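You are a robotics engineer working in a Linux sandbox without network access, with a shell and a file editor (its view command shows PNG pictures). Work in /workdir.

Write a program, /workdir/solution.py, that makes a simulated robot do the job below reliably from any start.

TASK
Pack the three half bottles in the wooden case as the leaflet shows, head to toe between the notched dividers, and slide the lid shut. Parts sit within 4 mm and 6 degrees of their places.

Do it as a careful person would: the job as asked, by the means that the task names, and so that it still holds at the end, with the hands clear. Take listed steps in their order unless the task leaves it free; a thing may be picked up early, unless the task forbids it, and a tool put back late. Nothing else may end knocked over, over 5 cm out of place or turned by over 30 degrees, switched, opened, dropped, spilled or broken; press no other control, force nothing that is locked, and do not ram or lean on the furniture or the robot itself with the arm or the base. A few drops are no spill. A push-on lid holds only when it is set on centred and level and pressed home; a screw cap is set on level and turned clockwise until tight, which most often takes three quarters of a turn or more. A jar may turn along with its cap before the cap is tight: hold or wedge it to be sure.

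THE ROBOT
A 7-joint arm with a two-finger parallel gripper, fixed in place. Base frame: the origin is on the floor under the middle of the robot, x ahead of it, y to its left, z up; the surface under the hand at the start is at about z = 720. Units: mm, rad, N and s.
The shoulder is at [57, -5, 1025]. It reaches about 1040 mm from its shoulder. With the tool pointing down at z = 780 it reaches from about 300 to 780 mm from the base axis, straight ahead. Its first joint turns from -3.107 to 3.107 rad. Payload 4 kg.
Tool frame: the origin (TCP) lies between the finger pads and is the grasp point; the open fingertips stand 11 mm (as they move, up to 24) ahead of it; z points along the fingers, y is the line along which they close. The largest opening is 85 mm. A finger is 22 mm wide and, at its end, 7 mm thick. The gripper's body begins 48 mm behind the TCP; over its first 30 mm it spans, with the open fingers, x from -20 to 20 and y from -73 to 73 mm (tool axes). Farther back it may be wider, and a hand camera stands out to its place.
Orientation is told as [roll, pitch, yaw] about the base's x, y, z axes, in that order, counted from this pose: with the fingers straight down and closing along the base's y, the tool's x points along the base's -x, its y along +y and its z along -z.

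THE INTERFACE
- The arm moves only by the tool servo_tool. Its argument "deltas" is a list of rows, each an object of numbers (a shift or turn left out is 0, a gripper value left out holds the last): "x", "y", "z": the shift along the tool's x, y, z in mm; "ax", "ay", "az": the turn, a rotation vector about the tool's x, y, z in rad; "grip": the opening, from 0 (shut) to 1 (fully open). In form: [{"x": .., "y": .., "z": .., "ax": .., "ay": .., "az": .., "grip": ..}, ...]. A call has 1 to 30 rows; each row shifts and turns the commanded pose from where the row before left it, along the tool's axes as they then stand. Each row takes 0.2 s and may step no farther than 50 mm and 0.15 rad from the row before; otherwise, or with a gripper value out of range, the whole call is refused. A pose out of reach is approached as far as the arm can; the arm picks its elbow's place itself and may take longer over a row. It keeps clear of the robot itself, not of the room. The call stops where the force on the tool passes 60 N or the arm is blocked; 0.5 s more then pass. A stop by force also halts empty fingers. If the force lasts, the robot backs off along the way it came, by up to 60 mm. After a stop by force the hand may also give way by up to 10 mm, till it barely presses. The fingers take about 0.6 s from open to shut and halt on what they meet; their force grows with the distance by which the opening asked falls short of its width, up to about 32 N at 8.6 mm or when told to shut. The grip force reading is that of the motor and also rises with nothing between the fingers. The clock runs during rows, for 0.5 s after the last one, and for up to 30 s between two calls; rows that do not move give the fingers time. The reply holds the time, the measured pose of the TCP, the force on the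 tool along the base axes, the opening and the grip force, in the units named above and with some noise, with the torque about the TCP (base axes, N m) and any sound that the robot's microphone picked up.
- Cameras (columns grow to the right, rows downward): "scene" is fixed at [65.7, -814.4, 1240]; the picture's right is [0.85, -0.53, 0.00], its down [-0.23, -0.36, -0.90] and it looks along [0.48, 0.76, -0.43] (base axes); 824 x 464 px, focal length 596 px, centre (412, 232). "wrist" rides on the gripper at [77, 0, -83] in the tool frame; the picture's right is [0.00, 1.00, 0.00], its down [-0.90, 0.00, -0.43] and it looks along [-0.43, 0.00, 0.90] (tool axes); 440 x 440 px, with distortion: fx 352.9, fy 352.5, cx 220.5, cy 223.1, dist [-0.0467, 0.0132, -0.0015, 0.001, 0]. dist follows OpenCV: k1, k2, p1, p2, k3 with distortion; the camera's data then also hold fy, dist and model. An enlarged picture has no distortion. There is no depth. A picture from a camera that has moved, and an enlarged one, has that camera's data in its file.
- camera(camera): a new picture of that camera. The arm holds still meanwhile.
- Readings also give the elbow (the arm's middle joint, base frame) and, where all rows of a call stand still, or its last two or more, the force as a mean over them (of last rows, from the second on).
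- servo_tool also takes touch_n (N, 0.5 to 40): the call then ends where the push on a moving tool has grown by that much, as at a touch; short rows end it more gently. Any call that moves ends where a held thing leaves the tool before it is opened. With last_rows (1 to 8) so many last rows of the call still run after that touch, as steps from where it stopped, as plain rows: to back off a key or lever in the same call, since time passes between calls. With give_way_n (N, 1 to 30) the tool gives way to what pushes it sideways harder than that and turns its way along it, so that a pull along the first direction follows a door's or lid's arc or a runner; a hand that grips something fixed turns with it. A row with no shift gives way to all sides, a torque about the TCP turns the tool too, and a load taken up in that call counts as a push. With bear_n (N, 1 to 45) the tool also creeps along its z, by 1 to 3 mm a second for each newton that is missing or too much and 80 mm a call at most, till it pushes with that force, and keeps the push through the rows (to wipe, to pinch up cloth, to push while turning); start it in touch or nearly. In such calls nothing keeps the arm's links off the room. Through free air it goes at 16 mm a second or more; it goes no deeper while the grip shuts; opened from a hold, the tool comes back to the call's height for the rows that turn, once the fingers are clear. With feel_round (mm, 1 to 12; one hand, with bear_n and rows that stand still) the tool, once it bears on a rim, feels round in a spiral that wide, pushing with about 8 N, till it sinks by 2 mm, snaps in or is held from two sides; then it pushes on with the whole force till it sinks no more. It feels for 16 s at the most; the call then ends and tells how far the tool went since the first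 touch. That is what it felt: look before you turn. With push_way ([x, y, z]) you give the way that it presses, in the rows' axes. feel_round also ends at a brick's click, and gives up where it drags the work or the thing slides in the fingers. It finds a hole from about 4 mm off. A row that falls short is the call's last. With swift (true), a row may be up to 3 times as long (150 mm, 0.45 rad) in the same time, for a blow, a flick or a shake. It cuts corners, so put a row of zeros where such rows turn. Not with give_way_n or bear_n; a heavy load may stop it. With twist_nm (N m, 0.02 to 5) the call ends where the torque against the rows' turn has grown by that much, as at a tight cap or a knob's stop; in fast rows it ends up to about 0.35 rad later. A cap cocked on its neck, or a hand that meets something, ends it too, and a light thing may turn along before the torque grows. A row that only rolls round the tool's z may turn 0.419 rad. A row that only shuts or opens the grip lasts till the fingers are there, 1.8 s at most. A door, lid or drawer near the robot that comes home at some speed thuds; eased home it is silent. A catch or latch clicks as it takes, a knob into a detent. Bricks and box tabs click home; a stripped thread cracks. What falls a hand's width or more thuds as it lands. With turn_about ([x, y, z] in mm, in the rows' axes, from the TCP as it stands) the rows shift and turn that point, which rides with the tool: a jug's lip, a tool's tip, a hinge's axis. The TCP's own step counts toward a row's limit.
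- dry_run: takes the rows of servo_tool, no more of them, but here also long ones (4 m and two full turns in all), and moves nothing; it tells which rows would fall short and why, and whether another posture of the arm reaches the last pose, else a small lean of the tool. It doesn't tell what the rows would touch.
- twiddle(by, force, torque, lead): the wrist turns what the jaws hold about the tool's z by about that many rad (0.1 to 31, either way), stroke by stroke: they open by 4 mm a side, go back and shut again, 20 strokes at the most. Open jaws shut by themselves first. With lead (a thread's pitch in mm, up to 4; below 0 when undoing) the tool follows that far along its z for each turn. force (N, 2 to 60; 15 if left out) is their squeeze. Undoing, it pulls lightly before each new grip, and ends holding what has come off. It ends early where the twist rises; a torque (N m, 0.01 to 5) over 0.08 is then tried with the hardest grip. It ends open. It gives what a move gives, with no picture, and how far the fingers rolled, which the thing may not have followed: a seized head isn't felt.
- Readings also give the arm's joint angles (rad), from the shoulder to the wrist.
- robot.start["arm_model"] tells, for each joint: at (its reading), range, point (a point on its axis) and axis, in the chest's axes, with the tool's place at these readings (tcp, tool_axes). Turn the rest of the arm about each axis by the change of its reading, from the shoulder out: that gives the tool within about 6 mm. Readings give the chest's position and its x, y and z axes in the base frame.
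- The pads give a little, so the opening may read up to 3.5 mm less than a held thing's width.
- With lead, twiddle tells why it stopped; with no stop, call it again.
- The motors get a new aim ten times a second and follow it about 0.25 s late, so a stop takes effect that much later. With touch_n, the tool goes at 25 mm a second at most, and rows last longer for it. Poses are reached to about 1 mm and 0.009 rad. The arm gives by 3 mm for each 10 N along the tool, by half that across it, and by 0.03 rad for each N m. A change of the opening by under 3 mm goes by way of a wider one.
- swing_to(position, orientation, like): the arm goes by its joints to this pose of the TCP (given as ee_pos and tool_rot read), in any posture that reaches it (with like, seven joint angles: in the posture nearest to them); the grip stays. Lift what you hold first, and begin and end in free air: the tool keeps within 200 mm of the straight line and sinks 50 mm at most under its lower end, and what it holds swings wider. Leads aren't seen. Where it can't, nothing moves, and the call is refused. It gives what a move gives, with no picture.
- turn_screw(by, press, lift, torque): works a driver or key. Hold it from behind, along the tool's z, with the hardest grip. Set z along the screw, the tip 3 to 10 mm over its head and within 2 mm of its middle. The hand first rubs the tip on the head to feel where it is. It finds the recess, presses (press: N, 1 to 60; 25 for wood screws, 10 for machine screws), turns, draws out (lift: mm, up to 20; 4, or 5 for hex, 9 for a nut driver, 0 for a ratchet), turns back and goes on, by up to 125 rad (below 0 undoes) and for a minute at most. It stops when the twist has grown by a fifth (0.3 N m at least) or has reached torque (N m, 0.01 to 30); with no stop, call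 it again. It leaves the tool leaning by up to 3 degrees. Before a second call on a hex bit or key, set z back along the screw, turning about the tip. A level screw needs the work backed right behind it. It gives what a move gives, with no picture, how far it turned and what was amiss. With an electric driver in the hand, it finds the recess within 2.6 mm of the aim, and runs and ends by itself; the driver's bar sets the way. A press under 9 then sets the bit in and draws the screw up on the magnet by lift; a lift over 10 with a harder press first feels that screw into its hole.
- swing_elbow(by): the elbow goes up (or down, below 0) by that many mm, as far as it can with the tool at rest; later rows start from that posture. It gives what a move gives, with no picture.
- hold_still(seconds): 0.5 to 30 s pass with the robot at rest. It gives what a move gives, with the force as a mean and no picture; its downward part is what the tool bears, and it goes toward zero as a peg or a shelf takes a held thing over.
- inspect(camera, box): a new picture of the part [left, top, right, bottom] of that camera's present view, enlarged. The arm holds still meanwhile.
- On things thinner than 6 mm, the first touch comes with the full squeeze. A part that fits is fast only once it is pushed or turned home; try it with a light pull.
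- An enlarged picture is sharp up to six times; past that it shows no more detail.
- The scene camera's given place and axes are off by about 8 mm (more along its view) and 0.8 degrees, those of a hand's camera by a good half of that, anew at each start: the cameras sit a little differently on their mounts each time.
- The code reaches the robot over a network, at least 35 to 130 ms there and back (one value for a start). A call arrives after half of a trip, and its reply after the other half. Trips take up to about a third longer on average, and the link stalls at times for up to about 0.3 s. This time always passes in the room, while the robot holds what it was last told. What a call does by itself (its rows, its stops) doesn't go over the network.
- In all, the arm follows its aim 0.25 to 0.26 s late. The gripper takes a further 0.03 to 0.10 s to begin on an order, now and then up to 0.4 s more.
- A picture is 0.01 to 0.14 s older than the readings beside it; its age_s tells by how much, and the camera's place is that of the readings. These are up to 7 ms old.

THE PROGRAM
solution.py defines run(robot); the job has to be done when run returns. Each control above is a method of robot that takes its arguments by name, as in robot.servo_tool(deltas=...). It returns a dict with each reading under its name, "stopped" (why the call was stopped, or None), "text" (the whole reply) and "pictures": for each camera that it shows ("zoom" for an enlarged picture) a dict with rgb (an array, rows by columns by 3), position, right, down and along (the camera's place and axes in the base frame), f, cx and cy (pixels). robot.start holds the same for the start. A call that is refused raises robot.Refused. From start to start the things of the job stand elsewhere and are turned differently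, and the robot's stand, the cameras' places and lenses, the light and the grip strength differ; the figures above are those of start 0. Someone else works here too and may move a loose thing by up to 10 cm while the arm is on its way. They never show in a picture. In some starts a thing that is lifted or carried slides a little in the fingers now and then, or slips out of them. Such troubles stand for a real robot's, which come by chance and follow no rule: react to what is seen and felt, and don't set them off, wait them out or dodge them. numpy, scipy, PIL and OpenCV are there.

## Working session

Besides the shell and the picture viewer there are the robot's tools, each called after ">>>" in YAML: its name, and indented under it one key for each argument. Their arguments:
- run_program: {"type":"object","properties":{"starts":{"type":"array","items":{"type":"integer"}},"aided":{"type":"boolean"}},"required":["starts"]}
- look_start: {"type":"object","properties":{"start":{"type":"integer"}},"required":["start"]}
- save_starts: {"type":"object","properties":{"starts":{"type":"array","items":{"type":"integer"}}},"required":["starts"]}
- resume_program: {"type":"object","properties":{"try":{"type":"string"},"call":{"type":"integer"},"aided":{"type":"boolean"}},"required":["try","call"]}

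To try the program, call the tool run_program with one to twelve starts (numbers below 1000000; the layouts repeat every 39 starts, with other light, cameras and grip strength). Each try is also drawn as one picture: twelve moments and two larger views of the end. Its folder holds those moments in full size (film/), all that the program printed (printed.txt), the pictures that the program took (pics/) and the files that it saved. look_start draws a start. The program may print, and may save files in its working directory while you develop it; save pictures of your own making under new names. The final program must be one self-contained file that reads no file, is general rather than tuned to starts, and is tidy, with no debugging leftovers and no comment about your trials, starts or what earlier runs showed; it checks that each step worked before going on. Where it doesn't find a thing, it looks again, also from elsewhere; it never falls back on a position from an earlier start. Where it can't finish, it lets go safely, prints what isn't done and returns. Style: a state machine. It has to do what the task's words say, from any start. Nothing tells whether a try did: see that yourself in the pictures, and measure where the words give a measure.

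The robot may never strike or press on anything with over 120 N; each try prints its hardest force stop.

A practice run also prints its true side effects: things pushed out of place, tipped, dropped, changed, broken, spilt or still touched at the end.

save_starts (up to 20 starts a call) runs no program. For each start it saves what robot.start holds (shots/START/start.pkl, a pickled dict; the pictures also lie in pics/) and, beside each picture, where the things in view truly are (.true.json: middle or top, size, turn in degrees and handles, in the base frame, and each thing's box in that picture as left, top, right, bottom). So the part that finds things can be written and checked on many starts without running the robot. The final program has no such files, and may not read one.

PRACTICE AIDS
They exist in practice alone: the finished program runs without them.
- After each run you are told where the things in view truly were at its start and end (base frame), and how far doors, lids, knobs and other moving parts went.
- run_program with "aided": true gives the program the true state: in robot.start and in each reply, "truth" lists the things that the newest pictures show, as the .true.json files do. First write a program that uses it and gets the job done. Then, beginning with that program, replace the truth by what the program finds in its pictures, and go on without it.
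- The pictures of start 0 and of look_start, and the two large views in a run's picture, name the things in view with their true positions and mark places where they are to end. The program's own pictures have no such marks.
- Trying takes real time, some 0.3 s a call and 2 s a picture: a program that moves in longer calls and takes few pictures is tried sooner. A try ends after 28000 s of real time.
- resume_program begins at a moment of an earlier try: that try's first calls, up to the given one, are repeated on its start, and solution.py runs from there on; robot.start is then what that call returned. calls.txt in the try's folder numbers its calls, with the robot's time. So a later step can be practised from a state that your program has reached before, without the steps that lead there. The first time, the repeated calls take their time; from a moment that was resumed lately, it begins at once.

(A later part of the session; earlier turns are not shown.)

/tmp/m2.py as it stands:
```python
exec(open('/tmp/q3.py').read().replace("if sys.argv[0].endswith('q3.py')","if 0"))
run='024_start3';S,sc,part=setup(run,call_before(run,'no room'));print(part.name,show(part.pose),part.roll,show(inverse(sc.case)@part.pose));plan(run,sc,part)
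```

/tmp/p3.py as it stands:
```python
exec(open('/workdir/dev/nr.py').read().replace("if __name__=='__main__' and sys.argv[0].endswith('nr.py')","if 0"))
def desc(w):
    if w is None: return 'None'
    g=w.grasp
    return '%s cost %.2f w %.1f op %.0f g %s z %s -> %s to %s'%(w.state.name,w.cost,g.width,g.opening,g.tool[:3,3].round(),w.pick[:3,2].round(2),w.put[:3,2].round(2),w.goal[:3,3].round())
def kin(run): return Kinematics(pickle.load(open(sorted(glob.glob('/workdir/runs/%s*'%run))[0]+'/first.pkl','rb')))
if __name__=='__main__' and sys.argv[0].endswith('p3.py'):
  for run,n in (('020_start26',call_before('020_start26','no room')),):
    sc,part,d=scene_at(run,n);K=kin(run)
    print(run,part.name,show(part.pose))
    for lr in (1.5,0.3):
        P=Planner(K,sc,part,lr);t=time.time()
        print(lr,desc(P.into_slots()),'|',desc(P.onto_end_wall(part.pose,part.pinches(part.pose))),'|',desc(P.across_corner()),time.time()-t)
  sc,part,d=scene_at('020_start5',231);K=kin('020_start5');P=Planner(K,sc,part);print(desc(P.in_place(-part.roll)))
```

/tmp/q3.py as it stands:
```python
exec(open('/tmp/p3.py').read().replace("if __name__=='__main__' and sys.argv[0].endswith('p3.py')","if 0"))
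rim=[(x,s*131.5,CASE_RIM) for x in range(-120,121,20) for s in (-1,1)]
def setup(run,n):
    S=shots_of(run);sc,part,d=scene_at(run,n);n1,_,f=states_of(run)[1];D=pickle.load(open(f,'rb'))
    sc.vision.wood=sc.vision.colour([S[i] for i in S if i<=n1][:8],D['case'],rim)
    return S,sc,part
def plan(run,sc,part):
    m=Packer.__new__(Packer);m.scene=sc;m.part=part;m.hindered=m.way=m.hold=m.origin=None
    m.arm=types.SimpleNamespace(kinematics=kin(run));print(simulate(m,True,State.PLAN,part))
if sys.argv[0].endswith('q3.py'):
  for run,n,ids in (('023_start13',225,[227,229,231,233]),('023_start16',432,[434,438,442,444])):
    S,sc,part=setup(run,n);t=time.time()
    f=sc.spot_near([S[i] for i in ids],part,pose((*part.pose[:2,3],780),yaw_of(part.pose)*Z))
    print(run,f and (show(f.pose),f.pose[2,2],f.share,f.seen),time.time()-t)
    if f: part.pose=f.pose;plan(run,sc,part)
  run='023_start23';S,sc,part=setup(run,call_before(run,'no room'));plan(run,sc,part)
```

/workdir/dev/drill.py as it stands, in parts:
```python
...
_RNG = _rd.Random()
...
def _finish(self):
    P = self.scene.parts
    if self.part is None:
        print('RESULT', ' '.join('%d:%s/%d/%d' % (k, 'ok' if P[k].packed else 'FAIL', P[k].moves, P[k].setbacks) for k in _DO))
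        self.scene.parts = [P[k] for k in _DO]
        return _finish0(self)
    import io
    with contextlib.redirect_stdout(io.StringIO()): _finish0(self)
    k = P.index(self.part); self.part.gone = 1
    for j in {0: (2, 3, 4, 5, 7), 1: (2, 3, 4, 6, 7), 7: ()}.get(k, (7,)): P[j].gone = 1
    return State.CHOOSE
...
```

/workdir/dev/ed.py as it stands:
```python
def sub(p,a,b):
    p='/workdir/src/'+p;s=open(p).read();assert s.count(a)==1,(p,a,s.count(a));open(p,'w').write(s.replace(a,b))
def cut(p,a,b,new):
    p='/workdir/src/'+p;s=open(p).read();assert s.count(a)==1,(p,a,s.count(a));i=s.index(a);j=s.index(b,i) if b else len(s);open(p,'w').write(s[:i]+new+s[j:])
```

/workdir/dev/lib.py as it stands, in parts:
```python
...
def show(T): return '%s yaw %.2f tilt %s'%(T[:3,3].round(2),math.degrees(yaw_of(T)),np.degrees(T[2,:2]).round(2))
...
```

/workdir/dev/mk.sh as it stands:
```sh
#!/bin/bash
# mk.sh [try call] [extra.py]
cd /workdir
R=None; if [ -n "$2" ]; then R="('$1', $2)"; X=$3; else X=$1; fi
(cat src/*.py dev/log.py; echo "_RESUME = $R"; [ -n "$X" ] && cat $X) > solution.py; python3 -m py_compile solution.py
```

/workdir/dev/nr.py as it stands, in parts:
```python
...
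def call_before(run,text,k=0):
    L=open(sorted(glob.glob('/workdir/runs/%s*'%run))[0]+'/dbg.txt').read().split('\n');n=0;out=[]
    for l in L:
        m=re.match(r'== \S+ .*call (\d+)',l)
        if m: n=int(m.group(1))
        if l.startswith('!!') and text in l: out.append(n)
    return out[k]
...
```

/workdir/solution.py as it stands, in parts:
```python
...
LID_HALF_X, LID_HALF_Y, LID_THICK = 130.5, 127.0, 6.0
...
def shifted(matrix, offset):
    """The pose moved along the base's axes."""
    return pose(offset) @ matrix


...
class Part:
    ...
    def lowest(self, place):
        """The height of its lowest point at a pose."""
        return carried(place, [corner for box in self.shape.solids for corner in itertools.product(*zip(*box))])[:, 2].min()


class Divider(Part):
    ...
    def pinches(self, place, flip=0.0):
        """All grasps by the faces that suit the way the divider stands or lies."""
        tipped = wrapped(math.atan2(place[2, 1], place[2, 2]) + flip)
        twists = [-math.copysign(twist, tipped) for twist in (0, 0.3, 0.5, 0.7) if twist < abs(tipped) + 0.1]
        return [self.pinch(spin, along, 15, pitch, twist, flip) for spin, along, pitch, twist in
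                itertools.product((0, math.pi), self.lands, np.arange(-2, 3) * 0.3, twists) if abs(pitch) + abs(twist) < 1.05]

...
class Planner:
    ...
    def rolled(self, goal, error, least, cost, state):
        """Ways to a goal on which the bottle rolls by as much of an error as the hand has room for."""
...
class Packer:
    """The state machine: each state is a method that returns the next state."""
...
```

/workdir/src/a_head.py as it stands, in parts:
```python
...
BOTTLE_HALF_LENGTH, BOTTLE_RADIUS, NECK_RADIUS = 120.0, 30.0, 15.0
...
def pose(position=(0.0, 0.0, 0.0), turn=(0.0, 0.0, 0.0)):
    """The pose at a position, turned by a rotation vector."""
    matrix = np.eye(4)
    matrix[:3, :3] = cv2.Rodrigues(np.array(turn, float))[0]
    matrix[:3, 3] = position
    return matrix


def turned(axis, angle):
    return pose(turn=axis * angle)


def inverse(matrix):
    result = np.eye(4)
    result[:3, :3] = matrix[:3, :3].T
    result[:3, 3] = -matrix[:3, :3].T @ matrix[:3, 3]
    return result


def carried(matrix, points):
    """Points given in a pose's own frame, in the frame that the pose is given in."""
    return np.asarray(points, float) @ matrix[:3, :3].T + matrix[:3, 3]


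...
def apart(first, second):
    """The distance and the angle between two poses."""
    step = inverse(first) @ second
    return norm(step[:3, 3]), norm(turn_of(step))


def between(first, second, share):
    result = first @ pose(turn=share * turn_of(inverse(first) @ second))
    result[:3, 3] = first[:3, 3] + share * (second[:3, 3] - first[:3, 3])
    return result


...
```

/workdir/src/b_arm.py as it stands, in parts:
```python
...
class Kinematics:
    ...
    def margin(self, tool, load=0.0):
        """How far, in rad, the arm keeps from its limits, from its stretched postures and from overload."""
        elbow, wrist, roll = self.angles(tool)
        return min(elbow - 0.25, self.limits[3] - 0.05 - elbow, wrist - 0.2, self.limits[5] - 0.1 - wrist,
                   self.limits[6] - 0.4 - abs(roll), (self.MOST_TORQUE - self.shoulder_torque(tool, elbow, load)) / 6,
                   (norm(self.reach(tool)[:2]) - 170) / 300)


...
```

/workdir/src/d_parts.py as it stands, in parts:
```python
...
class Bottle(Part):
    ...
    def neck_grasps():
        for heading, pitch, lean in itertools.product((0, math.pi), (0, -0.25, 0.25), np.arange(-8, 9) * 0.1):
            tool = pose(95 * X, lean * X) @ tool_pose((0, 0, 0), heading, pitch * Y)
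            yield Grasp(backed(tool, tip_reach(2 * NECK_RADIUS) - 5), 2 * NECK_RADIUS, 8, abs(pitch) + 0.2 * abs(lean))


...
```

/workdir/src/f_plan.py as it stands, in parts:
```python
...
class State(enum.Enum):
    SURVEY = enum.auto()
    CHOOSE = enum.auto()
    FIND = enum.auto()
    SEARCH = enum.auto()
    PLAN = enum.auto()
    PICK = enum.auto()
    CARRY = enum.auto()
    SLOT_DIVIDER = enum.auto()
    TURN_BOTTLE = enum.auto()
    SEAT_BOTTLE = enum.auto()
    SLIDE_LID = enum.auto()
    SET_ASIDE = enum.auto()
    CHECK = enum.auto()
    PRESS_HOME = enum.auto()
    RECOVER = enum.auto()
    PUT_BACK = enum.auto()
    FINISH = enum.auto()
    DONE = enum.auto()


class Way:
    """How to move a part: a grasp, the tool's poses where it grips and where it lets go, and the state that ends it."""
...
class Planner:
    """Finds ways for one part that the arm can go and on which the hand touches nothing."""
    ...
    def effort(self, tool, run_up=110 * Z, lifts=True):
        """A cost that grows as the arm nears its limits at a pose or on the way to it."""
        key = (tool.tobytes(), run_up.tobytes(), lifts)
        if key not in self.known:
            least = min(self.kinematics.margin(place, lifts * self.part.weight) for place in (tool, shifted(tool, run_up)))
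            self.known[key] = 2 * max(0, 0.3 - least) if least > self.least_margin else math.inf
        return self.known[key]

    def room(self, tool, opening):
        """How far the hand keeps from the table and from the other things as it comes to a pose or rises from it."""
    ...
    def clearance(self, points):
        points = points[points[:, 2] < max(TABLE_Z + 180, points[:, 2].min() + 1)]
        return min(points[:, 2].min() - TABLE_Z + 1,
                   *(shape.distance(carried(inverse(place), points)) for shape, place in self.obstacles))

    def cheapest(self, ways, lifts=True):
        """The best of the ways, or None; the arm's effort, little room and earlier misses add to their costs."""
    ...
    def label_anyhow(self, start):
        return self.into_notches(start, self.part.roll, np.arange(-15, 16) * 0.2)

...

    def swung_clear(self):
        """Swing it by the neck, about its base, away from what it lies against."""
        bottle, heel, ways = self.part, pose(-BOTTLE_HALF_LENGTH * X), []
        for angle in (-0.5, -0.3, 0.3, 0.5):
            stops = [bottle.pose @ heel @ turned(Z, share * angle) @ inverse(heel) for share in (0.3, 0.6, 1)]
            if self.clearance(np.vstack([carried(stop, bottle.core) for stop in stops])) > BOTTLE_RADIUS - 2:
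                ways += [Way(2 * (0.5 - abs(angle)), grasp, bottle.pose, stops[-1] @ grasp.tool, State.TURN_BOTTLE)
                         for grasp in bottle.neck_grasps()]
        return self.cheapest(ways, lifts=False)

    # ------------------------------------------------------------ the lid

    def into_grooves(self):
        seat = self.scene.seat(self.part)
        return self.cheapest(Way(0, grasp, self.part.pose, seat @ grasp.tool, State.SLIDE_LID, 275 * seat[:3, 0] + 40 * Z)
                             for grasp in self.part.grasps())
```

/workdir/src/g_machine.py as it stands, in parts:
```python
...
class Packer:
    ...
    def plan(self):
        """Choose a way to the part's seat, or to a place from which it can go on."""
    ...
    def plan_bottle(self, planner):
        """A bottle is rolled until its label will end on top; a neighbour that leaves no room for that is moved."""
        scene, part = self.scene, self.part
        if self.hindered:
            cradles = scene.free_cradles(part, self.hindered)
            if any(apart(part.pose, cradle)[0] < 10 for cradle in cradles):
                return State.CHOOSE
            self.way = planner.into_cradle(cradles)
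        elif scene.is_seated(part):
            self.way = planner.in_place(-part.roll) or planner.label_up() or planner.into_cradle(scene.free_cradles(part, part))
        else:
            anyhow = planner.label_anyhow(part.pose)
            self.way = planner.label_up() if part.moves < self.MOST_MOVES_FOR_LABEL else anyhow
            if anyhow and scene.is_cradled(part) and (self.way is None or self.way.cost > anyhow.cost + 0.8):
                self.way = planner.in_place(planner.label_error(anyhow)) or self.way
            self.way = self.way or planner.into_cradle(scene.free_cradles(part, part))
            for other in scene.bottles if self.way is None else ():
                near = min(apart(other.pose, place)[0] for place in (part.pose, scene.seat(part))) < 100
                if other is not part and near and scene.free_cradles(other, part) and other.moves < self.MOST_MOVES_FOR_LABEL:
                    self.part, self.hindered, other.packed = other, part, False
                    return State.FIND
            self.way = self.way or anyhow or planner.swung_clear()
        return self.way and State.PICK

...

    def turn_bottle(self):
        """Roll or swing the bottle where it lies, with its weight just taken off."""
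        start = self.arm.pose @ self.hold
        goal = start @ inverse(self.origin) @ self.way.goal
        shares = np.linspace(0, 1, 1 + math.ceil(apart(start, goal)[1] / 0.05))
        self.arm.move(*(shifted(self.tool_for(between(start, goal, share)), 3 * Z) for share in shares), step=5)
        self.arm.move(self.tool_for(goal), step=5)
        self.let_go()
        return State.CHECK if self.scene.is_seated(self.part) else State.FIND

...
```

```bash
cd /workdir && cat >> /tmp/m2.py <<'E'
P=Planner(kin(run),sc,part,True)
heel=pose(-120*X)
for a in (-0.5,-0.3,0.3,0.5):
    stops=[part.pose@heel@turned(Z,s*a)@inverse(heel) for s in (0.3,0.6,1)]
    print(a,P.clearance(np.vstack([carried(s,part.core) for s in stops])))
for g in part.neck_grasps():
    t=part.pose@g.tool
    r=P.room(t,g.opening)
    if r>-3: print(t[:3,2].round(2),round(r,1),P.effort(t,lifts=False))
for o in sc.parts: print(o.name,o.packed,o.pose is not None and show(o.pose))
E
python3 /tmp/m2.py 2>&1 | cut -c1-200
```

```text
white bottle [614.95 162.83 750.3 ] yaw -5.86 tilt [-0.02  0.  ] 0.02 [-169.65   43.87   29.88] yaw 89.65 tilt [-0.02  0.  ]
NONE(white bottle) | PLAN 0s
-0.5 0.0
-0.3 0.0
0.3 6.073888622394293
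0.5 0.0
[-0.07 -0.71 -0.7 ] 0.0 inf
[-0.07 -0.64 -0.76] 0.0 inf
[-0.06 -0.56 -0.83] 4.3 inf
[-0.05 -0.48 -0.88] 4.3 inf
[-0.04 -0.39 -0.92] 2.1 inf
[-0.03 -0.29 -0.96] 0.0 inf
[-0.02 -0.2  -0.98] 0.0 inf
[-0.01 -0.1  -1.  ] 0.0 inf
[-0.  0. -1.] 0.0 inf
[ 0.01  0.1  -1.  ] 0.0 inf
[ 0.02  0.2  -0.98] 0.0 inf
[ 0.03  0.29 -0.96] 0.0 inf
[ 0.04  0.39 -0.92] 0.0 inf
[ 0.05  0.48 -0.88] 0.0 inf
[ 0.17 -0.72 -0.68] 0.0 0.36060883440179425
[ 0.18 -0.65 -0.74] 0.0 0.28078814857598056
[ 0.19 -0.57 -0.8 ] 1.1 0.2408301443385653
[ 0.2  -0.49 -0.85] 3.0 0.23314947997878066
[ 0.21 -0.4  -0.89] 0.8 0.2556589517641926
[ 0.22 -0.31 -0.93] 0.0 0.30907189653434075
[ 0.23 -0.22 -0.95] 0.0 0.396025464628185
[ 0.24 -0.12 -0.96] 0.0 0.5205949760798049
[ 0.25 -0.03 -0.97] 0.0 inf
[ 0.26  0.07 -0.96] 0.0 inf
[ 0.27  0.17 -0.95] 0.0 inf
[ 0.27  0.26 -0.93] 0.0 inf
[ 0.28  0.35 -0.89] 0.0 inf
[ 0.29  0.44 -0.85] 0.0 inf
[-0.32 -0.67 -0.67] 0.0 inf
[-0.31 -0.6  -0.74] 0.0 inf
[-0.3  -0.52 -0.8 ] 1.1 inf
[-0.29 -0.44 -0.85] 5.6 inf
[-0.29 -0.35 -0.89] 3.7 inf
[-0.28 -0.26 -0.93] 2.1 inf
[-0.27 -0.17 -0.95] 0.8 inf
[-0.26 -0.07 -0.96] 0.0 inf
[-0.25  0.03 -0.97] 0.0 inf
[-0.24  0.12 -0.96] 0.0 inf
[-0.23  0.22 -0.95] 0.0 inf
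[-0.22  0.31 -0.93] 0.0 inf
[-0.21  0.4  -0.89] 0.0 inf
[-0.2   0.49 -0.85] 0.0 inf
[-0.19  0.57 -0.8 ] 0.0 inf
[-0.18  0.65 -0.74] -1.0 inf
[-0.07 -0.71 -0.7 ] 0.0 inf
[-0.07 -0.64 -0.76] 0.0 inf
[-0.06 -0.56 -0.83] 4.3 inf
[-0.05 -0.48 -0.88] 4.3 inf
[-0.04 -0.39 -0.92] 2.1 inf
[-0.03 -0.29 -0.96] 0.0 0.44587409288707747
[-0.02 -0.2  -0.98] 0.0 0.12495940392551241
[-0.01 -0.1  -1.  ] 0.0 0
[-0.  0. -1.] 0.0 0
[ 0.01  0.1  -1.  ] 0.0 0
[ 0.02  0.2  -0.98] 0.0 0
[ 0.03  0.29 -0.96] 0.0 0
[ 0.04  0.39 -0.92] 0.0 0
[ 0.05  0.48 -0.88] 0.0 0
[ 0.17 -0.72 -0.68] 0.0 0.16450716512530883
[ 0.18 -0.65 -0.74] 0.0 0
[ 0.19 -0.57 -0.8 ] 1.1 0
[ 0.2  -0.49 -0.85] 3.0 0
[ 0.21 -0.4  -0.89] 0.8 0
[ 0.22 -0.31 -0.93] 0.0 0
[ 0.23 -0.22 -0.95] 0.0 0
[ 0.24 -0.12 -0.96] 0.0 0
[ 0.25 -0.03 -0.97] 0.0 0
[ 0.26  0.07 -0.96] 0.0 0
[ 0.27  0.17 -0.95] 0.0 0
[ 0.27  0.26 -0.93] 0.0 0
[ 0.28  0.35 -0.89] 0.0 0
[ 0.29  0.44 -0.85] 0.0 0
[-0.32 -0.67 -0.67] 0.0 inf
[-0.31 -0.6  -0.74] 0.0 inf
[-0.3  -0.52 -0.8 ] 1.1 inf
[-0.29 -0.44 -0.85] 5.6 inf
[-0.29 -0.35 -0.89] 3.7 inf
[-0.28 -0.26 -0.93] 2.1 inf
[-0.27 -0.17 -0.95] 0.8 inf
[-0.26 -0.07 -0.96] 0.0 inf
[-0.25  0.03 -0.97] 0.0 inf
[-0.24  0.12 -0.96] 0.0 inf
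[-0.23  0.22 -0.95] 0.0 inf
[-0.22  0.31 -0.93] 0.0 inf
[-0.21  0.4  -0.89] 0.0 inf
[-0.2   0.49 -0.85] 0.0 0.527566106447528
[-0.19  0.57 -0.8 ] 0.0 0.3713782820660395
[-0.18  0.65 -0.74] -1.0 0.27283711446971404
lower dark divider True [562.68  77.81 745.42] yaw -5.51 tilt [0. 0.]
lower pale divider True [547.32 -81.46 745.42] yaw -5.51 tilt [0. 0.]
rose bottle True [628.51  -7.91 763.92] yaw -95.39 tilt [0. 0.]
red bottle True [479.83   5.42 763.92] yaw -94.84 tilt [0. 0.]
white bottle False [614.95 162.83 750.3 ] yaw -5.86 tilt [-0.02  0.  ]
upper dark divider False [499.43 300.   745.  ] yaw 89.98 tilt [0. 0.]
upper pale divider False [ 499.37 -299.37  745.  ] yaw 89.98 tilt [0. 0.]
lid False [ 666.63 -313.32  746.  ] yaw -89.98 tilt [0. 0.]
```

```bash
cd /workdir && python3 - <<'E'
exec(open('dev/ed.py').read())
cut('f_plan.py','    def swung_clear(self):','    # ------------------------------------------------------------ the lid','''    def dragged_clear(self):
        """Swing it or draw it along by the neck, to where its body can be gripped."""
        bottle, heel, ways = self.part, pose(-BOTTLE_HALF_LENGTH * X), []
        drags = [heel @ turned(Z, angle) @ inverse(heel) for angle in (-0.5, -0.3, 0.3, 0.5)]
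        drags += [pose(shift * X) for shift in range(-200, 201, 25) if abs(shift) > 60]
        for goal in (bottle.pose @ drag for drag in drags):
            stops = [between(bottle.pose, goal, share) for share in (0.25, 0.5, 0.75, 1)]
            free = self.clearance(np.vstack([carried(stop, bottle.core) for stop in stops])) > BOTTLE_RADIUS - 3
            onward = free and self.label_anyhow(goal)
            ways += [Way(onward.cost + apart(bottle.pose, goal)[0] / 100, grasp, bottle.pose, goal @ grasp.tool, State.TURN_BOTTLE)
                     for grasp in (bottle.neck_grasps() if onward else ())
                     if all(self.room(stop @ grasp.tool, grasp.width) > self.least_room for stop in stops)]
        return self.cheapest(ways, lifts=False)

''')
sub('g_machine.py','planner.swung_clear()','planner.dragged_clear()')
sub('g_machine.py','"""Roll or swing the bottle where it lies, with its weight just taken off."""','"""Roll or drag the bottle where it lies, with its weight just taken off."""')
sub('g_machine.py','shares = np.linspace(0, 1, 1 + math.ceil(apart(start, goal)[1] / 0.05))','shares = np.linspace(0, 1, 1 + math.ceil(max(np.divide(apart(start, goal), (5, 0.05)))))')
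sub('d_parts.py','(0, -0.25, 0.25), np.arange(-8, 9) * 0.1)','(0, -0.25, 0.25, -0.5, 0.5), np.arange(-6, 7) * 0.1)')
E
sed -i 's/TURN_BOTTLE/NUDGE_BOTTLE/g; s/def turn_bottle/def nudge_bottle/' src/*.py dev/*.py /tmp/d?.py; dev/mk.sh
cat > /tmp/m2.py <<'E'
exec(open('/tmp/q3.py').read().replace("if sys.argv[0].endswith('q3.py')","if 0"))
run='024_start3';S,sc,part=setup(run,call_before(run,'no room'));print(part.name,show(part.pose),part.roll,show(inverse(sc.case)@part.pose));plan(run,sc,part)
S,sc,part=setup(run,call_before(run,'no room'))
P=Planner(kin(run),sc,part,True)
for d in range(-200,201,25):
    g=part.pose@pose(d*X);print(d,round(P.clearance(carried(g,part.core)),1),desc(P.label_anyhow(g)))
E
python3 /tmp/m2.py 2>&1 | cut -c1-200
```

```text
white bottle [614.95 162.83 750.3 ] yaw -5.86 tilt [-0.02  0.  ] 0.02 [-169.65   43.87   29.88] yaw 89.65 tilt [-0.02  0.  ]
NONE(white bottle) | PLAN 0s
-200 31.4 SEAT_BOTTLE cost 1.63 w 60.0 op 69 g [-54.   2.   8.] z [-0.02 -0.18 -0.98] -> [-0. -0. -1.] to [555.  -2. 764.]
-175 31.4 SEAT_BOTTLE cost 1.63 w 60.0 op 69 g [-54.   2.   8.] z [-0.02 -0.18 -0.98] -> [-0. -0. -1.] to [555.  -2. 764.]
-150 14.7 SEAT_BOTTLE cost 1.63 w 60.0 op 69 g [-54.   2.   8.] z [-0.02 -0.18 -0.98] -> [-0. -0. -1.] to [555.  -2. 764.]
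-125 0.0 None
-100 0.0 None
-75 0.0 None
-50 0.0 None
-25 0.0 None
0 17.1 None
25 31.3 None
50 31.3 None
75 31.3 None
100 31.3 None
125 31.2 None
150 31.2 None
175 31.2 SEAT_BOTTLE cost 1.72 w 60.0 op 69 g [-55.  -0.   8.] z [ 0.1   0.01 -0.99] -> [ 0.01  0.1  -1.  ] to [555.  -2. 764.]
200 31.2 SEAT_BOTTLE cost 1.95 w 60.0 op 69 g [-56.  -0.   8.] z [ 0.2  -0.   -0.98] -> [ 0.02  0.2  -0.98] to [555.  -2. 764.]
```

```bash
cd /workdir && cat > /tmp/m2.py <<'E'
exec(open('/tmp/q3.py').read().replace("if sys.argv[0].endswith('q3.py')","if 0"))
run='024_start3'
S,sc,part=setup(run,call_before(run,'no room'))
P=Planner(kin(run),sc,part,True)
goal=part.pose@pose(175*X)
print(sc.case[:3,3],[ (p.name,p.home[:3,3].round()) for p in sc.bottles])
for g in part.neck_grasps():
    t=part.pose@g.tool
    r=P.room(t,g.opening)
    if r>0.3 and P.effort(t,lifts=False)<9: print(t[:3,2].round(2),round(r,1),P.effort(t,lifts=False),P.effort(goal@g.tool,lifts=False),[round(P.room(between(part.pose,goal,s)@g.tool,g.width),1) for s in (0.25,.5,.75,1)],round(P.kinematics.margin(goal@g.tool),2))
E
python3 /tmp/m2.py 2>&1 | cut -c1-200
```

```text
[554.99926472  -1.82512017 720.42065039] [('rose bottle', array([585., 300., 763.])), ('red bottle', array([734., 300., 763.])), ('white bottle', array([660., 300., 763.]))]
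[ 0.19 -0.57 -0.8 ] 1.1 0.2408301443385653 inf [np.float64(2.8), np.float64(6.1), np.float64(12.5), np.float64(12.5)] -0.25
[ 0.2  -0.49 -0.85] 3.0 0.23314947997878066 inf [np.float64(8.6), np.float64(10.9), np.float64(14.0), np.float64(14.0)] -0.25
[ 0.21 -0.4  -0.89] 0.8 0.2556589517641926 inf [np.float64(14.3), np.float64(15.7), np.float64(15.7), np.float64(15.7)] -0.25
[ 0.43 -0.47 -0.77] 1.4 0 inf [np.float64(3.8), np.float64(5.0), np.float64(12.2), np.float64(12.2)] -0.25
[ 0.19 -0.57 -0.8 ] 1.1 0 inf [np.float64(2.8), np.float64(6.1), np.float64(12.5), np.float64(12.5)] -0.25
[ 0.2  -0.49 -0.85] 3.0 0 inf [np.float64(8.6), np.float64(10.9), np.float64(14.0), np.float64(14.0)] -0.25
[ 0.21 -0.4  -0.89] 0.8 0 inf [np.float64(14.3), np.float64(15.7), np.float64(15.7), np.float64(15.7)] -0.25
[ 0.43 -0.47 -0.77] 1.4 0 inf [np.float64(3.8), np.float64(5.0), np.float64(12.2), np.float64(12.2)] -0.25
```

```bash
cd /workdir && (cat dev/drill.py; cat <<'E'
_DO = (0, 1, 2); _DROP = ()
_pd0, _pb0 = Packer.plan_divider, Packer.plan_bottle
def _pd(self, planner):
    p = self.part
    if p.moves == 0:
        ways = []
        t = _RNG.choice((-0.6, 0.6))
        for e in (-2, -1, 1, 2):
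            posture = turned(Z, e * math.pi / 4) @ turned(X, t)
            goal = self.scene.lid.pose @ shifted(posture, (-8, 0, LID_THICK - p.lowest(posture)))
            ways += [Way(0, g, p.pose, goal @ g.tool, State.SET_ASIDE) for g in p.pinches(p.pose)]
        self.way = planner.cheapest(ways)
        if self.way: return State.PICK
    return _pd0(self, planner)
def _pb(self, planner):
    p, sc = self.part, self.scene
    if p.moves == 0 and sc.case[0, 3] > 610:
        ways = []
        for spin in (0, math.pi):
            for gap in (20, 30, 45, 60):
                goal = sc.case @ pose((0, -(135 + 30 + gap), 30.5), spin * Z)
                ways += [Way(gap / 10 + w.cost, w.grasp, p.pose, w.put, State.SET_ASIDE) for w in planner.rolled(goal, 0.4 * _RNG.choice((-1, 1)), 0, 0, State.SET_ASIDE)]
        self.way = planner.cheapest(ways)
        if self.way: return State.PICK
    if 0.9 < p.moves < 1.6 and p.pose[2, 3] < 755:
        self.way = planner.dragged_clear()
        print('drag', self.way is not None)
        if self.way: return State.PICK
    return _pb0(self, planner)
Packer.plan_divider, Packer.plan_bottle = _pd, _pb
E
) > /tmp/dD.py; dev/mk.sh /tmp/dD.py; sed -i "s/'%d:%s\/%d\/%d'/'%d:%s\/%.1f\/%d'/" dev/drill.py /tmp/dD.py solution.py; grep -n RESULT solution.py
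```

```text
2014:        print('RESULT', ' '.join('%d:%s/%.1f/%d' % (k, 'ok' if P[k].packed else 'FAIL', P[k].moves, P[k].setbacks) for k in _DO))
```

>>> run_program:
  starts: [0,29,26,39,68,65,2,8,10,20]
  aided: true

```text
start 0: the program ran to its end; ended at 853 s after 378 calls; force stops 0; side effects: none; picture: runs/026_start0/film.png
truly, at the start (base frame, mm): wooden case middle [565.0, 5.0, 769.0], turned 178.0 degrees; wide notched divider middle [410.0, 300.0, 745.0], turned -90.0 degrees; wide notched divider middle [450.0, 300.0, 745.0], turned -90.0 degrees; narrow notched divider middle [410.0, -300.0, 745.0], turned -90.0 degrees; narrow notched divider middle [450.0, -300.0, 745.0], turned -90.0 degrees; red wine half bottle middle [684.0, 300.0, 763.0], turned 180.0 degrees; white wine half bottle middle [610.0, 300.0, 763.0], turned 0.0 degrees; rose wine half bottle middle [536.0, 300.0, 763.0], turned 180.0 degrees; sliding lid middle [617.0, -314.0, 757.0], turned -90.0 degrees; leaflet middle [890.0, 147.0, 853.0], turned -90.0 degrees
truly, at the end (base frame, mm): wooden case middle [565.0, 5.0, 769.0], turned 178.0 degrees; wide notched divider middle [645.0, 2.0, 745.0], turned 88.0 degrees; wide notched divider middle [453.0, 300.0, 745.0], turned -90.0 degrees; narrow notched divider middle [485.0, 8.0, 745.0], turned 88.0 degrees; narrow notched divider middle [450.0, -300.0, 745.0], turned -90.0 degrees; red wine half bottle middle [684.0, 300.0, 763.0], turned 180.0 degrees; white wine half bottle middle [610.0, 300.0, 763.0], turned 0.0 degrees; rose wine half bottle middle [563.0, -69.0, 763.0], turned 88.0 degrees; sliding lid middle [617.0, -314.0, 757.0], turned -90.0 degrees
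carry, lower dark divider: it left the fingers
carry, lower pale divider: it left the fingers
RESULT 0:ok/4.0/1 1:ok/5.0/1 2:ok/1.0/0
The case is packed and shut.

start 29: the program ran to its end; ended at 818 s after 365 calls; force stops 0; side effects: none; picture: runs/026_start29/film.png
truly, at the start (base frame, mm): wooden case middle [555.0, 13.0, 769.0], turned -178.0 degrees; wide notched divider middle [410.0, 300.0, 745.0], turned -90.0 degrees; wide notched divider middle [450.0, 300.0, 745.0], turned -90.0 degrees; narrow notched divider middle [410.0, -300.0, 745.0], turned -90.0 degrees; narrow notched divider middle [450.0, -300.0, 745.0], turned -90.0 degrees; red wine half bottle middle [684.0, 300.0, 763.0], turned 180.0 degrees; white wine half bottle middle [610.0, 300.0, 763.0], turned 0.0 degrees; rose wine half bottle middle [536.0, 300.0, 763.0], turned 180.0 degrees; sliding lid middle [617.0, -314.0, 757.0], turned -90.0 degrees
truly, at the end (base frame, mm): wooden case middle [557.0, 13.0, 769.0], turned -178.0 degrees; wide notched divider middle [638.0, 15.0, 745.0], turned 92.0 degrees; wide notched divider middle [450.0, 300.0, 745.0], turned -90.0 degrees; narrow notched divider middle [478.0, 10.0, 745.0], turned 92.0 degrees; narrow notched divider middle [450.0, -300.0, 745.0], turned -90.0 degrees; red wine half bottle middle [684.0, 300.0, 763.0], turned 180.0 degrees; white wine half bottle middle [610.0, 300.0, 763.0], turned 0.0 degrees; rose wine half bottle middle [561.0, -61.0, 763.0], turned 92.0 degrees; sliding lid middle [617.0, -313.0, 757.0], turned -90.0 degrees; leaflet middle [860.0, 58.0, 853.0], turned -92.0 degrees
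RESULT 0:ok/4.0/0 1:ok/4.0/0 2:ok/1.0/0
The case is packed and shut.

start 26: the program ran to its end; ended at 814 s after 369 calls; force stops 0; side effects: none; picture: runs/026_start26/film.png
truly, at the start (base frame, mm): wooden case middle [544.0, 108.0, 769.0], turned 87.0 degrees; wide notched divider middle [410.0, 400.0, 745.0], turned -90.0 degrees; wide notched divider middle [450.0, 400.0, 745.0], turned -90.0 degrees; narrow notched divider middle [410.0, -200.0, 745.0], turned -90.0 degrees; narrow notched divider middle [450.0, -200.0, 745.0], turned -90.0 degrees; red wine half bottle middle [684.0, 400.0, 763.0], turned 180.0 degrees; white wine half bottle middle [610.0, 400.0, 763.0], turned 0.0 degrees; rose wine half bottle middle [536.0, 400.0, 763.0], turned 180.0 degrees; sliding lid middle [617.0, -214.0, 757.0], turned -90.0 degrees
truly, at the end (base frame, mm): wooden case middle [544.0, 107.0, 769.0], turned 87.0 degrees; wide notched divider middle [540.0, 27.0, 745.0], turned -3.0 degrees; wide notched divider middle [450.0, 400.0, 745.0], turned -90.0 degrees; narrow notched divider middle [548.0, 187.0, 745.0], turned -3.0 degrees; narrow notched divider middle [450.0, -200.0, 745.0], turned -90.0 degrees; red wine half bottle middle [684.0, 400.0, 763.0], turned 180.0 degrees; white wine half bottle middle [610.0, 400.0, 763.0], turned 0.0 degrees; rose wine half bottle middle [470.0, 110.0, 763.0], turned -3.0 degrees; sliding lid middle [617.0, -212.0, 757.0], turned -90.0 degrees
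RESULT 0:ok/4.0/0 1:ok/4.0/0 2:ok/1.0/0
The case is packed and shut.

start 39: the program ran to its end; ended at 864 s after 372 calls; force stops 0; side effects: none; picture: runs/026_start39/film.png
truly, at the start (base frame, mm): wooden case middle [565.0, 5.0, 769.0], turned 178.0 degrees; wide notched divider middle [410.0, 300.0, 745.0], turned -90.0 degrees; wide notched divider middle [450.0, 300.0, 745.0], turned -90.0 degrees; narrow notched divider middle [410.0, -300.0, 745.0], turned -90.0 degrees; narrow notched divider middle [450.0, -300.0, 745.0], turned -90.0 degrees; red wine half bottle middle [684.0, 300.0, 763.0], turned 180.0 degrees; white wine half bottle middle [610.0, 300.0, 763.0], turned 0.0 degrees; rose wine half bottle middle [536.0, 300.0, 763.0], turned 180.0 degrees; sliding lid middle [617.0, -314.0, 757.0], turned -90.0 degrees
truly, at the end (base frame, mm): wooden case middle [566.0, 5.0, 769.0], turned 178.0 degrees; wide notched divider middle [645.0, 1.0, 745.0], turned 87.0 degrees; wide notched divider middle [450.0, 300.0, 745.0], turned -90.0 degrees; narrow notched divider middle [485.0, 10.0, 745.0], turned -92.0 degrees; narrow notched divider middle [450.0, -300.0, 745.0], turned -90.0 degrees; red wine half bottle middle [684.0, 300.0, 763.0], turned 180.0 degrees; white wine half bottle middle [610.0, 300.0, 763.0], turned 0.0 degrees; rose wine half bottle middle [564.0, -69.0, 763.0], turned 87.0 degrees; sliding lid middle [617.0, -314.0, 757.0], turned -90.0 degrees
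carry, lower pale divider: the arm fell short: out of reach
RESULT 0:ok/4.0/0 1:ok/4.0/1 2:ok/1.0/0
The case is packed and shut.

start 68: the program ran to its end; ended at 925 s after 425 calls; force stops 0; side effects: none; picture: runs/026_start68/film.png
truly, at the start (base frame, mm): wooden case middle [555.0, 13.0, 769.0], turned -178.0 degrees; wide notched divider middle [410.0, 300.0, 745.0], turned -90.0 degrees; wide notched divider middle [450.0, 300.0, 745.0], turned -90.0 degrees; narrow notched divider middle [410.0, -300.0, 745.0], turned -90.0 degrees; narrow notched divider middle [450.0, -300.0, 745.0], turned -90.0 degrees; red wine half bottle middle [684.0, 300.0, 763.0], turned 180.0 degrees; white wine half bottle middle [610.0, 300.0, 763.0], turned 0.0 degrees; rose wine half bottle middle [536.0, 300.0, 763.0], turned 180.0 degrees; sliding lid middle [617.0, -314.0, 757.0], turned -90.0 degrees; leaflet middle [860.0, 58.0, 853.0], turned -92.0 degrees
truly, at the end (base frame, mm): wooden case middle [556.0, 13.0, 769.0], turned -178.0 degrees; wide notched divider middle [636.0, 15.0, 745.0], turned 92.0 degrees; wide notched divider middle [450.0, 300.0, 745.0], turned -90.0 degrees; narrow notched divider middle [476.0, 10.0, 745.0], turned -88.0 degrees; narrow notched divider middle [450.0, -300.0, 745.0], turned -90.0 degrees; red wine half bottle middle [684.0, 300.0, 763.0], turned 180.0 degrees; white wine half bottle middle [610.0, 300.0, 763.0], turned 0.0 degrees; rose wine half bottle middle [560.0, -61.0, 763.0], turned 92.0 degrees; sliding lid middle [617.0, -314.0, 757.0], turned -90.0 degrees; leaflet middle [860.0, 58.0, 853.0], turned -92.0 degrees
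slot_divider, lower dark divider: it does not go down the slots
RESULT 0:ok/5.0/1 1:ok/4.0/0 2:ok/1.0/0
The case is packed and shut.

start 65: the program ran to its end; ended at 3247 s after 1530 calls; force stops 0; side effects: none; picture: runs/026_start65/film.png
truly, at the start (base frame, mm): wooden case middle [544.0, 108.0, 769.0], turned 87.0 degrees; wide notched divider middle [410.0, 400.0, 745.0], turned -90.0 degrees; wide notched divider middle [450.0, 400.0, 745.0], turned -90.0 degrees; narrow notched divider middle [410.0, -200.0, 745.0], turned -90.0 degrees; narrow notched divider middle [450.0, -200.0, 745.0], turned -90.0 degrees; red wine half bottle middle [684.0, 400.0, 763.0], turned 180.0 degrees; white wine half bottle middle [610.0, 400.0, 763.0], turned 0.0 degrees; rose wine half bottle middle [536.0, 400.0, 763.0], turned 180.0 degrees; sliding lid middle [617.0, -214.0, 757.0], turned -90.0 degrees
truly, at the end (base frame, mm): wooden case middle [534.0, 104.0, 769.0], turned 86.0 degrees; wide notched divider middle [492.0, 229.0, 782.0], turned 176.0 degrees; wide notched divider middle [527.0, 25.0, 745.0], turned 176.0 degrees; narrow notched divider middle [541.0, 184.0, 745.0], turned -4.0 degrees; narrow notched divider middle [450.0, -200.0, 745.0], turned -90.0 degrees; red wine half bottle middle [684.0, 400.0, 763.0], turned 180.0 degrees; white wine half bottle middle [610.0, 400.0, 763.0], turned 0.0 degrees; rose wine half bottle middle [466.0, 108.0, 787.0], turned -8.0 degrees; sliding lid middle [617.0, -214.0, 757.0], turned -90.0 degrees
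slot_divider, lower dark divider: it does not go down the slots
slot_divider, lower dark divider: it does not go down the slots
put_back, lower dark divider: it left the fingers
seat_bottle, rose bottle: it met something on the way down
carry, rose bottle: it left the fingers
RESULT 0:ok/9.0/3 1:ok/4.0/0 2:FAIL/26.7/2
Not packed: rose bottle.

start 2: the program ran to its end; ended at 2143 s after 884 calls; force stops 0; side effects: none; picture: runs/026_start2/film.png
truly, at the start (base frame, mm): wooden case middle [685.0, 51.0, 769.0], turned -95.0 degrees; wide notched divider middle [510.0, 350.0, 745.0], turned -90.0 degrees; wide notched divider middle [550.0, 350.0, 745.0], turned -90.0 degrees; narrow notched divider middle [510.0, -250.0, 745.0], turned -90.0 degrees; narrow notched divider middle [550.0, -250.0, 745.0], turned -90.0 degrees; red wine half bottle middle [784.0, 350.0, 763.0], turned 180.0 degrees; white wine half bottle middle [710.0, 350.0, 763.0], turned 0.0 degrees; rose wine half bottle middle [636.0, 350.0, 763.0], turned 180.0 degrees; sliding lid middle [717.0, -264.0, 757.0], turned -90.0 degrees
truly, at the end (base frame, mm): wooden case middle [684.0, 52.0, 769.0], turned -96.0 degrees; wide notched divider middle [693.0, 131.0, 745.0], turned 174.0 degrees; wide notched divider middle [550.0, 350.0, 745.0], turned -90.0 degrees; narrow notched divider middle [677.0, -28.0, 745.0], turned 174.0 degrees; narrow notched divider middle [550.0, -250.0, 745.0], turned -90.0 degrees; red wine half bottle middle [784.0, 350.0, 763.0], turned 180.0 degrees; white wine half bottle middle [710.0, 350.0, 763.0], turned 0.0 degrees; rose wine half bottle middle [759.0, 44.0, 763.0], turned -6.0 degrees; sliding lid middle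 [717.0, -263.0, 757.0], turned -90.0 degrees; leaflet middle [983.0, 147.0, 853.0], turned -92.0 degrees
drag True
drag True
carry, rose bottle: it left the fingers
RESULT 0:ok/4.0/0 1:ok/4.0/0 2:ok/13.0/1
The case is packed and shut.

start 8: the program ran to its end; ended at 1055 s after 462 calls; force stops 0; side effects: none; picture: runs/026_start8/film.png
truly, at the start (base frame, mm): wooden case middle [687.0, -6.0, 769.0], turned -93.0 degrees; wide notched divider middle [510.0, 300.0, 745.0], turned -90.0 degrees; wide notched divider middle [550.0, 300.0, 745.0], turned -90.0 degrees; narrow notched divider middle [510.0, -300.0, 745.0], turned -90.0 degrees; narrow notched divider middle [550.0, -300.0, 745.0], turned -90.0 degrees; red wine half bottle middle [784.0, 300.0, 763.0], turned 180.0 degrees; white wine half bottle middle [710.0, 300.0, 763.0], turned 0.0 degrees; rose wine half bottle middle [636.0, 300.0, 763.0], turned 180.0 degrees; sliding lid middle [717.0, -314.0, 757.0], turned -90.0 degrees
truly, at the end (base frame, mm): wooden case middle [687.0, -7.0, 769.0], turned -93.0 degrees; wide notched divider middle [692.0, 72.0, 745.0], turned -4.0 degrees; wide notched divider middle [550.0, 300.0, 745.0], turned -90.0 degrees; narrow notched divider middle [683.0, -87.0, 745.0], turned 176.0 degrees; narrow notched divider middle [550.0, -300.0, 745.0], turned -90.0 degrees; red wine half bottle middle [784.0, 300.0, 763.0], turned 180.0 degrees; white wine half bottle middle [710.0, 300.0, 763.0], turned 0.0 degrees; rose wine half bottle middle [761.0, -11.0, 763.0], turned 176.0 degrees; sliding lid middle [717.0, -312.0, 757.0], turned -90.0 degrees; leaflet middle [955.0, 99.0, 853.0], turned -93.0 degrees
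plan, lower pale divider: there is no room to grip it
drag True
drag True
RESULT 0:ok/4.0/0 1:ok/4.0/1 2:ok/2.7/0
The case is packed and shut.

start 10: the program ran to its end; ended at 1050 s after 448 calls; force stops 0; side effects: none; picture: runs/026_start10/film.png
truly, at the start (base frame, mm): wooden case middle [622.0, 152.0, 769.0], turned -96.0 degrees; wide notched divider middle [460.0, 450.0, 745.0], turned -90.0 degrees; wide notched divider middle [500.0, 450.0, 745.0], turned -90.0 degrees; narrow notched divider middle [460.0, -150.0, 745.0], turned -90.0 degrees; narrow notched divider middle [500.0, -150.0, 745.0], turned -90.0 degrees; red wine half bottle middle [734.0, 450.0, 763.0], turned 180.0 degrees; white wine half bottle middle [660.0, 450.0, 763.0], turned 0.0 degrees; rose wine half bottle middle [586.0, 450.0, 763.0], turned 180.0 degrees; sliding lid middle [667.0, -164.0, 757.0], turned -90.0 degrees
truly, at the end (base frame, mm): wooden case middle [622.0, 153.0, 769.0], turned -96.0 degrees; wide notched divider middle [631.0, 232.0, 745.0], turned 174.0 degrees; wide notched divider middle [500.0, 450.0, 745.0], turned -90.0 degrees; narrow notched divider middle [614.0, 74.0, 745.0], turned 174.0 degrees; narrow notched divider middle [500.0, -150.0, 745.0], turned -90.0 degrees; red wine half bottle middle [734.0, 450.0, 763.0], turned 180.0 degrees; white wine half bottle middle [660.0, 450.0, 763.0], turned 0.0 degrees; rose wine half bottle middle [696.0, 145.0, 763.0], turned 174.0 degrees; sliding lid middle [667.0, -164.0, 757.0], turned -90.0 degrees; leaflet middle [916.0, 201.0, 853.0], turned -87.0 degrees
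drag True
drag True
RESULT 0:ok/4.0/0 1:ok/4.0/0 2:ok/2.7/0
The case is packed and shut.

start 20: the program ran to its end; ended at 1021 s after 441 calls; force stops 0; side effects: none; picture: runs/026_start20/film.png
truly, at the start (base frame, mm): wooden case middle [635.0, 147.0, 769.0], turned -83.0 degrees; wide notched divider middle [460.0, 450.0, 745.0], turned -90.0 degrees; wide notched divider middle [500.0, 450.0, 745.0], turned -90.0 degrees; narrow notched divider middle [460.0, -150.0, 745.0], turned -90.0 degrees; narrow notched divider middle [500.0, -150.0, 745.0], turned -90.0 degrees; red wine half bottle middle [734.0, 450.0, 763.0], turned 180.0 degrees; white wine half bottle middle [660.0, 450.0, 763.0], turned 0.0 degrees; rose wine half bottle middle [586.0, 450.0, 763.0], turned 180.0 degrees; sliding lid middle [667.0, -164.0, 757.0], turned -90.0 degrees
truly, at the end (base frame, mm): wooden case middle [636.0, 147.0, 769.0], turned -83.0 degrees; wide notched divider middle [626.0, 226.0, 745.0], turned 7.0 degrees; wide notched divider middle [500.0, 450.0, 745.0], turned -90.0 degrees; narrow notched divider middle [645.0, 68.0, 745.0], turned -173.0 degrees; narrow notched divider middle [500.0, -150.0, 745.0], turned -90.0 degrees; red wine half bottle middle [734.0, 450.0, 763.0], turned 180.0 degrees; white wine half bottle middle [660.0, 450.0, 763.0], turned 0.0 degrees; rose wine half bottle middle [709.0, 157.0, 763.0], turned -173.0 degrees; sliding lid middle [665.0, -166.0, 757.0], turned -90.0 degrees
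drag True
drag True
RESULT 0:ok/4.0/0 1:ok/4.0/0 2:ok/2.7/0
The case is packed and shut.
```

```bash
cd /workdir; grep -n -E "== PICK|way |!!|entry off|levelled" runs/026_start65/dbg.txt | sed -e 's/ real.*//' -e 's/  */ /g' | cut -c1-170 | head -64
```

```text
92:== PICK lower dark divider call 20 t 72.2
93: way SET_ASIDE cost 0.20 [-29.5 -0. 28.2] z [-0. -0. -1.] [ 0.4 0.4 -0.83] to [ 616.8 -205.7 769.9] yaw -44.98 tilt [ 0. 32.4]
325:== PICK lower dark divider call 61 t 150.6
326: way SET_ASIDE cost 1.67 [-36.2 20.7 2.1] z [ 0.21 -0.21 -0.96] [-0.25 -0.35 -0.9 ] to [457.9 205.7 817.2] yaw -138.14 tilt [ 7.4 56.8]
394:== PICK lower dark divider call 102 t 261.1
395: way SET_ASIDE cost 0.77 [115. -0. 28.2] z [ 0.65 -0.75 -0.09] [-0. 0. -1.] to [536.5 -21.9 836.4] yaw -3.14 tilt [-0. 0.]
465:== PICK lower dark divider call 143 t 343.4
466: way SLOT_DIVIDER cost 3.68 [23.5 -0. 29.5] z [ 0.25 -0.01 -0.97] [ 0.25 -0.01 -0.97] to [539.3 28. 757. ] yaw -3.14 tilt [ 0. -0.]
493: levelled [ 0.5 -0.6 -0.4] [-0.3 0. -0.1]
508: entry off -0.3 pushed 0.0 rubs 3
509:!! it does not go down the slots
575:== PICK lower dark divider call 206 t 450.3
576: way SLOT_DIVIDER cost 5.17 [23.5 -0. 29.5] z [ 0.25 -0.01 -0.97] [ 0.25 -0.01 -0.97] to [539.9 28. 757. ] yaw -3.03 tilt [ 0. -0.]
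601: levelled [0.4 0.2 0.7] [-0.1 -0. -0. ]
613: entry off 0.4 pushed -0.0 rubs 0
614:!! it does not go down the slots
620:!! it left the fingers
1331:== PICK lower dark divider call 259 t 610.0
1332: way SET_ASIDE cost 0.80 [-29.5 -0. -28.2] z [ 0.08 -0. -1. ] [-0.34 -0.34 -0.88] to [ 616.8 -205.7 770.6] yaw -44.98 tilt [ 0. 27.5]
1551:== PICK lower dark divider call 305 t 763.1
1552: way SET_ASIDE cost 1.39 [-36.2 22.3 0. ] z [ 0.19 -0.23 -0.95] [-0.31 -0.28 -0.91] to [458.3 205.3 817.2] yaw -138.01 tilt [ 7.4 56.8]
1626:== PICK lower dark divider call 344 t 845.1
1627: way SET_ASIDE cost 0.77 [115. -0. 28.2] z [ 0.61 -0.73 -0.31] [-0. 0. -1.] to [537.5 -22.1 836.4] yaw -3.01 tilt [ 0. -0.]
1697:== PICK lower dark divider call 386 t 933.0
1698: way SLOT_DIVIDER cost 6.67 [23.5 -0. 29.5] z [ 0.25 -0.02 -0.97] [ 0.25 -0.01 -0.97] to [540.1 27.8 757. ] yaw -3.01 tilt [ 0. -0.]
1721: levelled [-0.1 0.6 0.3] [0.1 0.1 0.3]
1734: entry off -0.5 pushed 0.6 rubs 0
1756:== PICK lower pale divider call 418 t 992.6
1757: way SET_ASIDE cost 0.30 [-44.5 -0. 28.2] z [-0. -0. -1.] [ 0. -0.56 -0.83] to [ 616.8 -205.7 769.9] yaw 0.02 tilt [ -0. -32.4]
1993:== PICK lower pale divider call 456 t 1069.1
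1994: way SET_ASIDE cost 0.38 [-44.5 20. 0. ] z [ 0. -0. -1.] [-0.1 -0.09 -0.99] to [458.2 203.2 817.2] yaw -138.02 tilt [ 7.4 56.8]
2068:== PICK lower pale divider call 497 t 1179.4
2069: way SET_ASIDE cost 0.77 [115. -0. 28.2] z [ 0.63 -0.72 -0.28] [-0. 0. -1.] to [537.3 -24.3 836.4] yaw -3.02 tilt [ 0. -0.]
2141:== PICK lower pale divider call 539 t 1261.9
2142: way SLOT_DIVIDER cost 0.94 [38.5 -0. 29.5] z [ 0.25 -0.01 -0.97] [ 0.25 -0.01 -0.97] to [548.4 185.4 745. ] yaw -3.02 tilt [ 0. -0.]
2167: levelled [ 0.8 -0.5 -0.8] [-0.1 -0.2 0.1]
2181: entry off -0.3 pushed 1.0 rubs 0
2204:== PICK rose bottle call 573 t 1325.8
2205: way SEAT_BOTTLE cost 0.18 [-20. -3.1 7.9] z [ 0.37 0. -0.93] [-0.37 0.02 -0.93] to [470.3 110. 763.5] yaw 87.01 tilt [ 0. -0.]
2256:== PICK rose bottle call 608 t 1397.4
2257: way SEAT_BOTTLE cost 0.09 [-20. -3.8 7.6] z [-0.4 0.35 -0.85] [-0.37 0.02 -0.93] to [470.1 110. 763.5] yaw 87.00 tilt [ 0. -4.6]
2291:!! it met something on the way down
2359:== PICK rose bottle call 668 t 1518.4
2360: way SEAT_BOTTLE cost 0.09 [-20. -3.8 7.6] z [-0.4 0.33 -0.86] [-0.37 0.02 -0.93] to [469. 110.3 763.5] yaw 86.80 tilt [ 0. -4.6]
2409:== PICK rose bottle call 702 t 1589.1
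2410: way SEAT_BOTTLE cost 0.09 [-20. -3.8 7.6] z [-0.4 0.35 -0.85] [-0.37 0.02 -0.93] to [468.9 110.2 763.5] yaw 86.77 tilt [ 0. -4.6]
2457:== PICK rose bottle call 733 t 1651.2
2458: way SEAT_BOTTLE cost 0.25 [-19.2 -3.9 7.5] z [-0.43 0.23 -0.87] [-0.37 -0.08 -0.92] to [468.5 110. 763.5] yaw 86.84 tilt [ 0. -5.7]
2473:!! it left the fingers
2630:== PICK rose bottle call 757 t 1699.5
2631: way SET_ASIDE cost 2.40 [-20. -2.1 8.2] z [-0.22 0.33 -0.92] [ 0.52 0. -0.85] to [535.8 399.7 763. ] yaw -90.00 tilt [ 0. 16.9]
2684:== PICK rose bottle call 793 t 1801.0
2685: way NUDGE_BOTTLE cost 0.95 [-20. -2.9 8. ] z [ 0.34 0. -0.94] [ 0.52 0. -0.85] to [535.7 399.3 763. ] yaw -89.79 tilt [ 0. 11.4]
2711:== PICK rose bottle call 808 t 1838.2
2712: way NUDGE_BOTTLE cost 0.37 [-20. -2.9 8. ] z [ 0.34 -0. -0.94] [ 0.52 -0. -0.85] to [535.7 399.4 763. ] yaw -90.02 tilt [-0. 11.4]
2740:== PICK rose bottle call 824 t 1875.1
2741: way SEAT_BOTTLE cost 0.41 [-20. -3.1 7.9] z [ 0.37 0. -0.93] [-0.42 0.03 -0.9 ] to [464. 109.6 763.5] yaw 86.19 tilt [0. 3.4]
2792:== PICK rose bottle call 859 t 1946.4
2793: way SEAT_BOTTLE cost 0.09 [-20. -3.6 7.7] z [-0.39 0.28 -0.88] [-0.37 0.02 -0.93] to [463.5 109.4 763.5] yaw 86.19 tilt [ 0. -3.4]
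2847:== PICK rose bottle call 895 t 2013.8
2848: way SEAT_BOTTLE cost 0.09 [-20. -3.6 7.7] z [-0.39 0.28 -0.88] [-0.37 0.02 -0.93] to [463.3 108.4 763.5] yaw 86.33 tilt [ 0. -3.4]
2898:== PICK rose bottle call 929 t 2080.5
2899: way SEAT_BOTTLE cost 0.09 [-20. -3.6 7.7] z [-0.39 0.29 -0.88] [-0.37 0.02 -0.93] to [463.4 108.5 763.5] yaw 86.30 tilt [-0. -3.4]
2950:== PICK rose bottle call 963 t 2146.8
```

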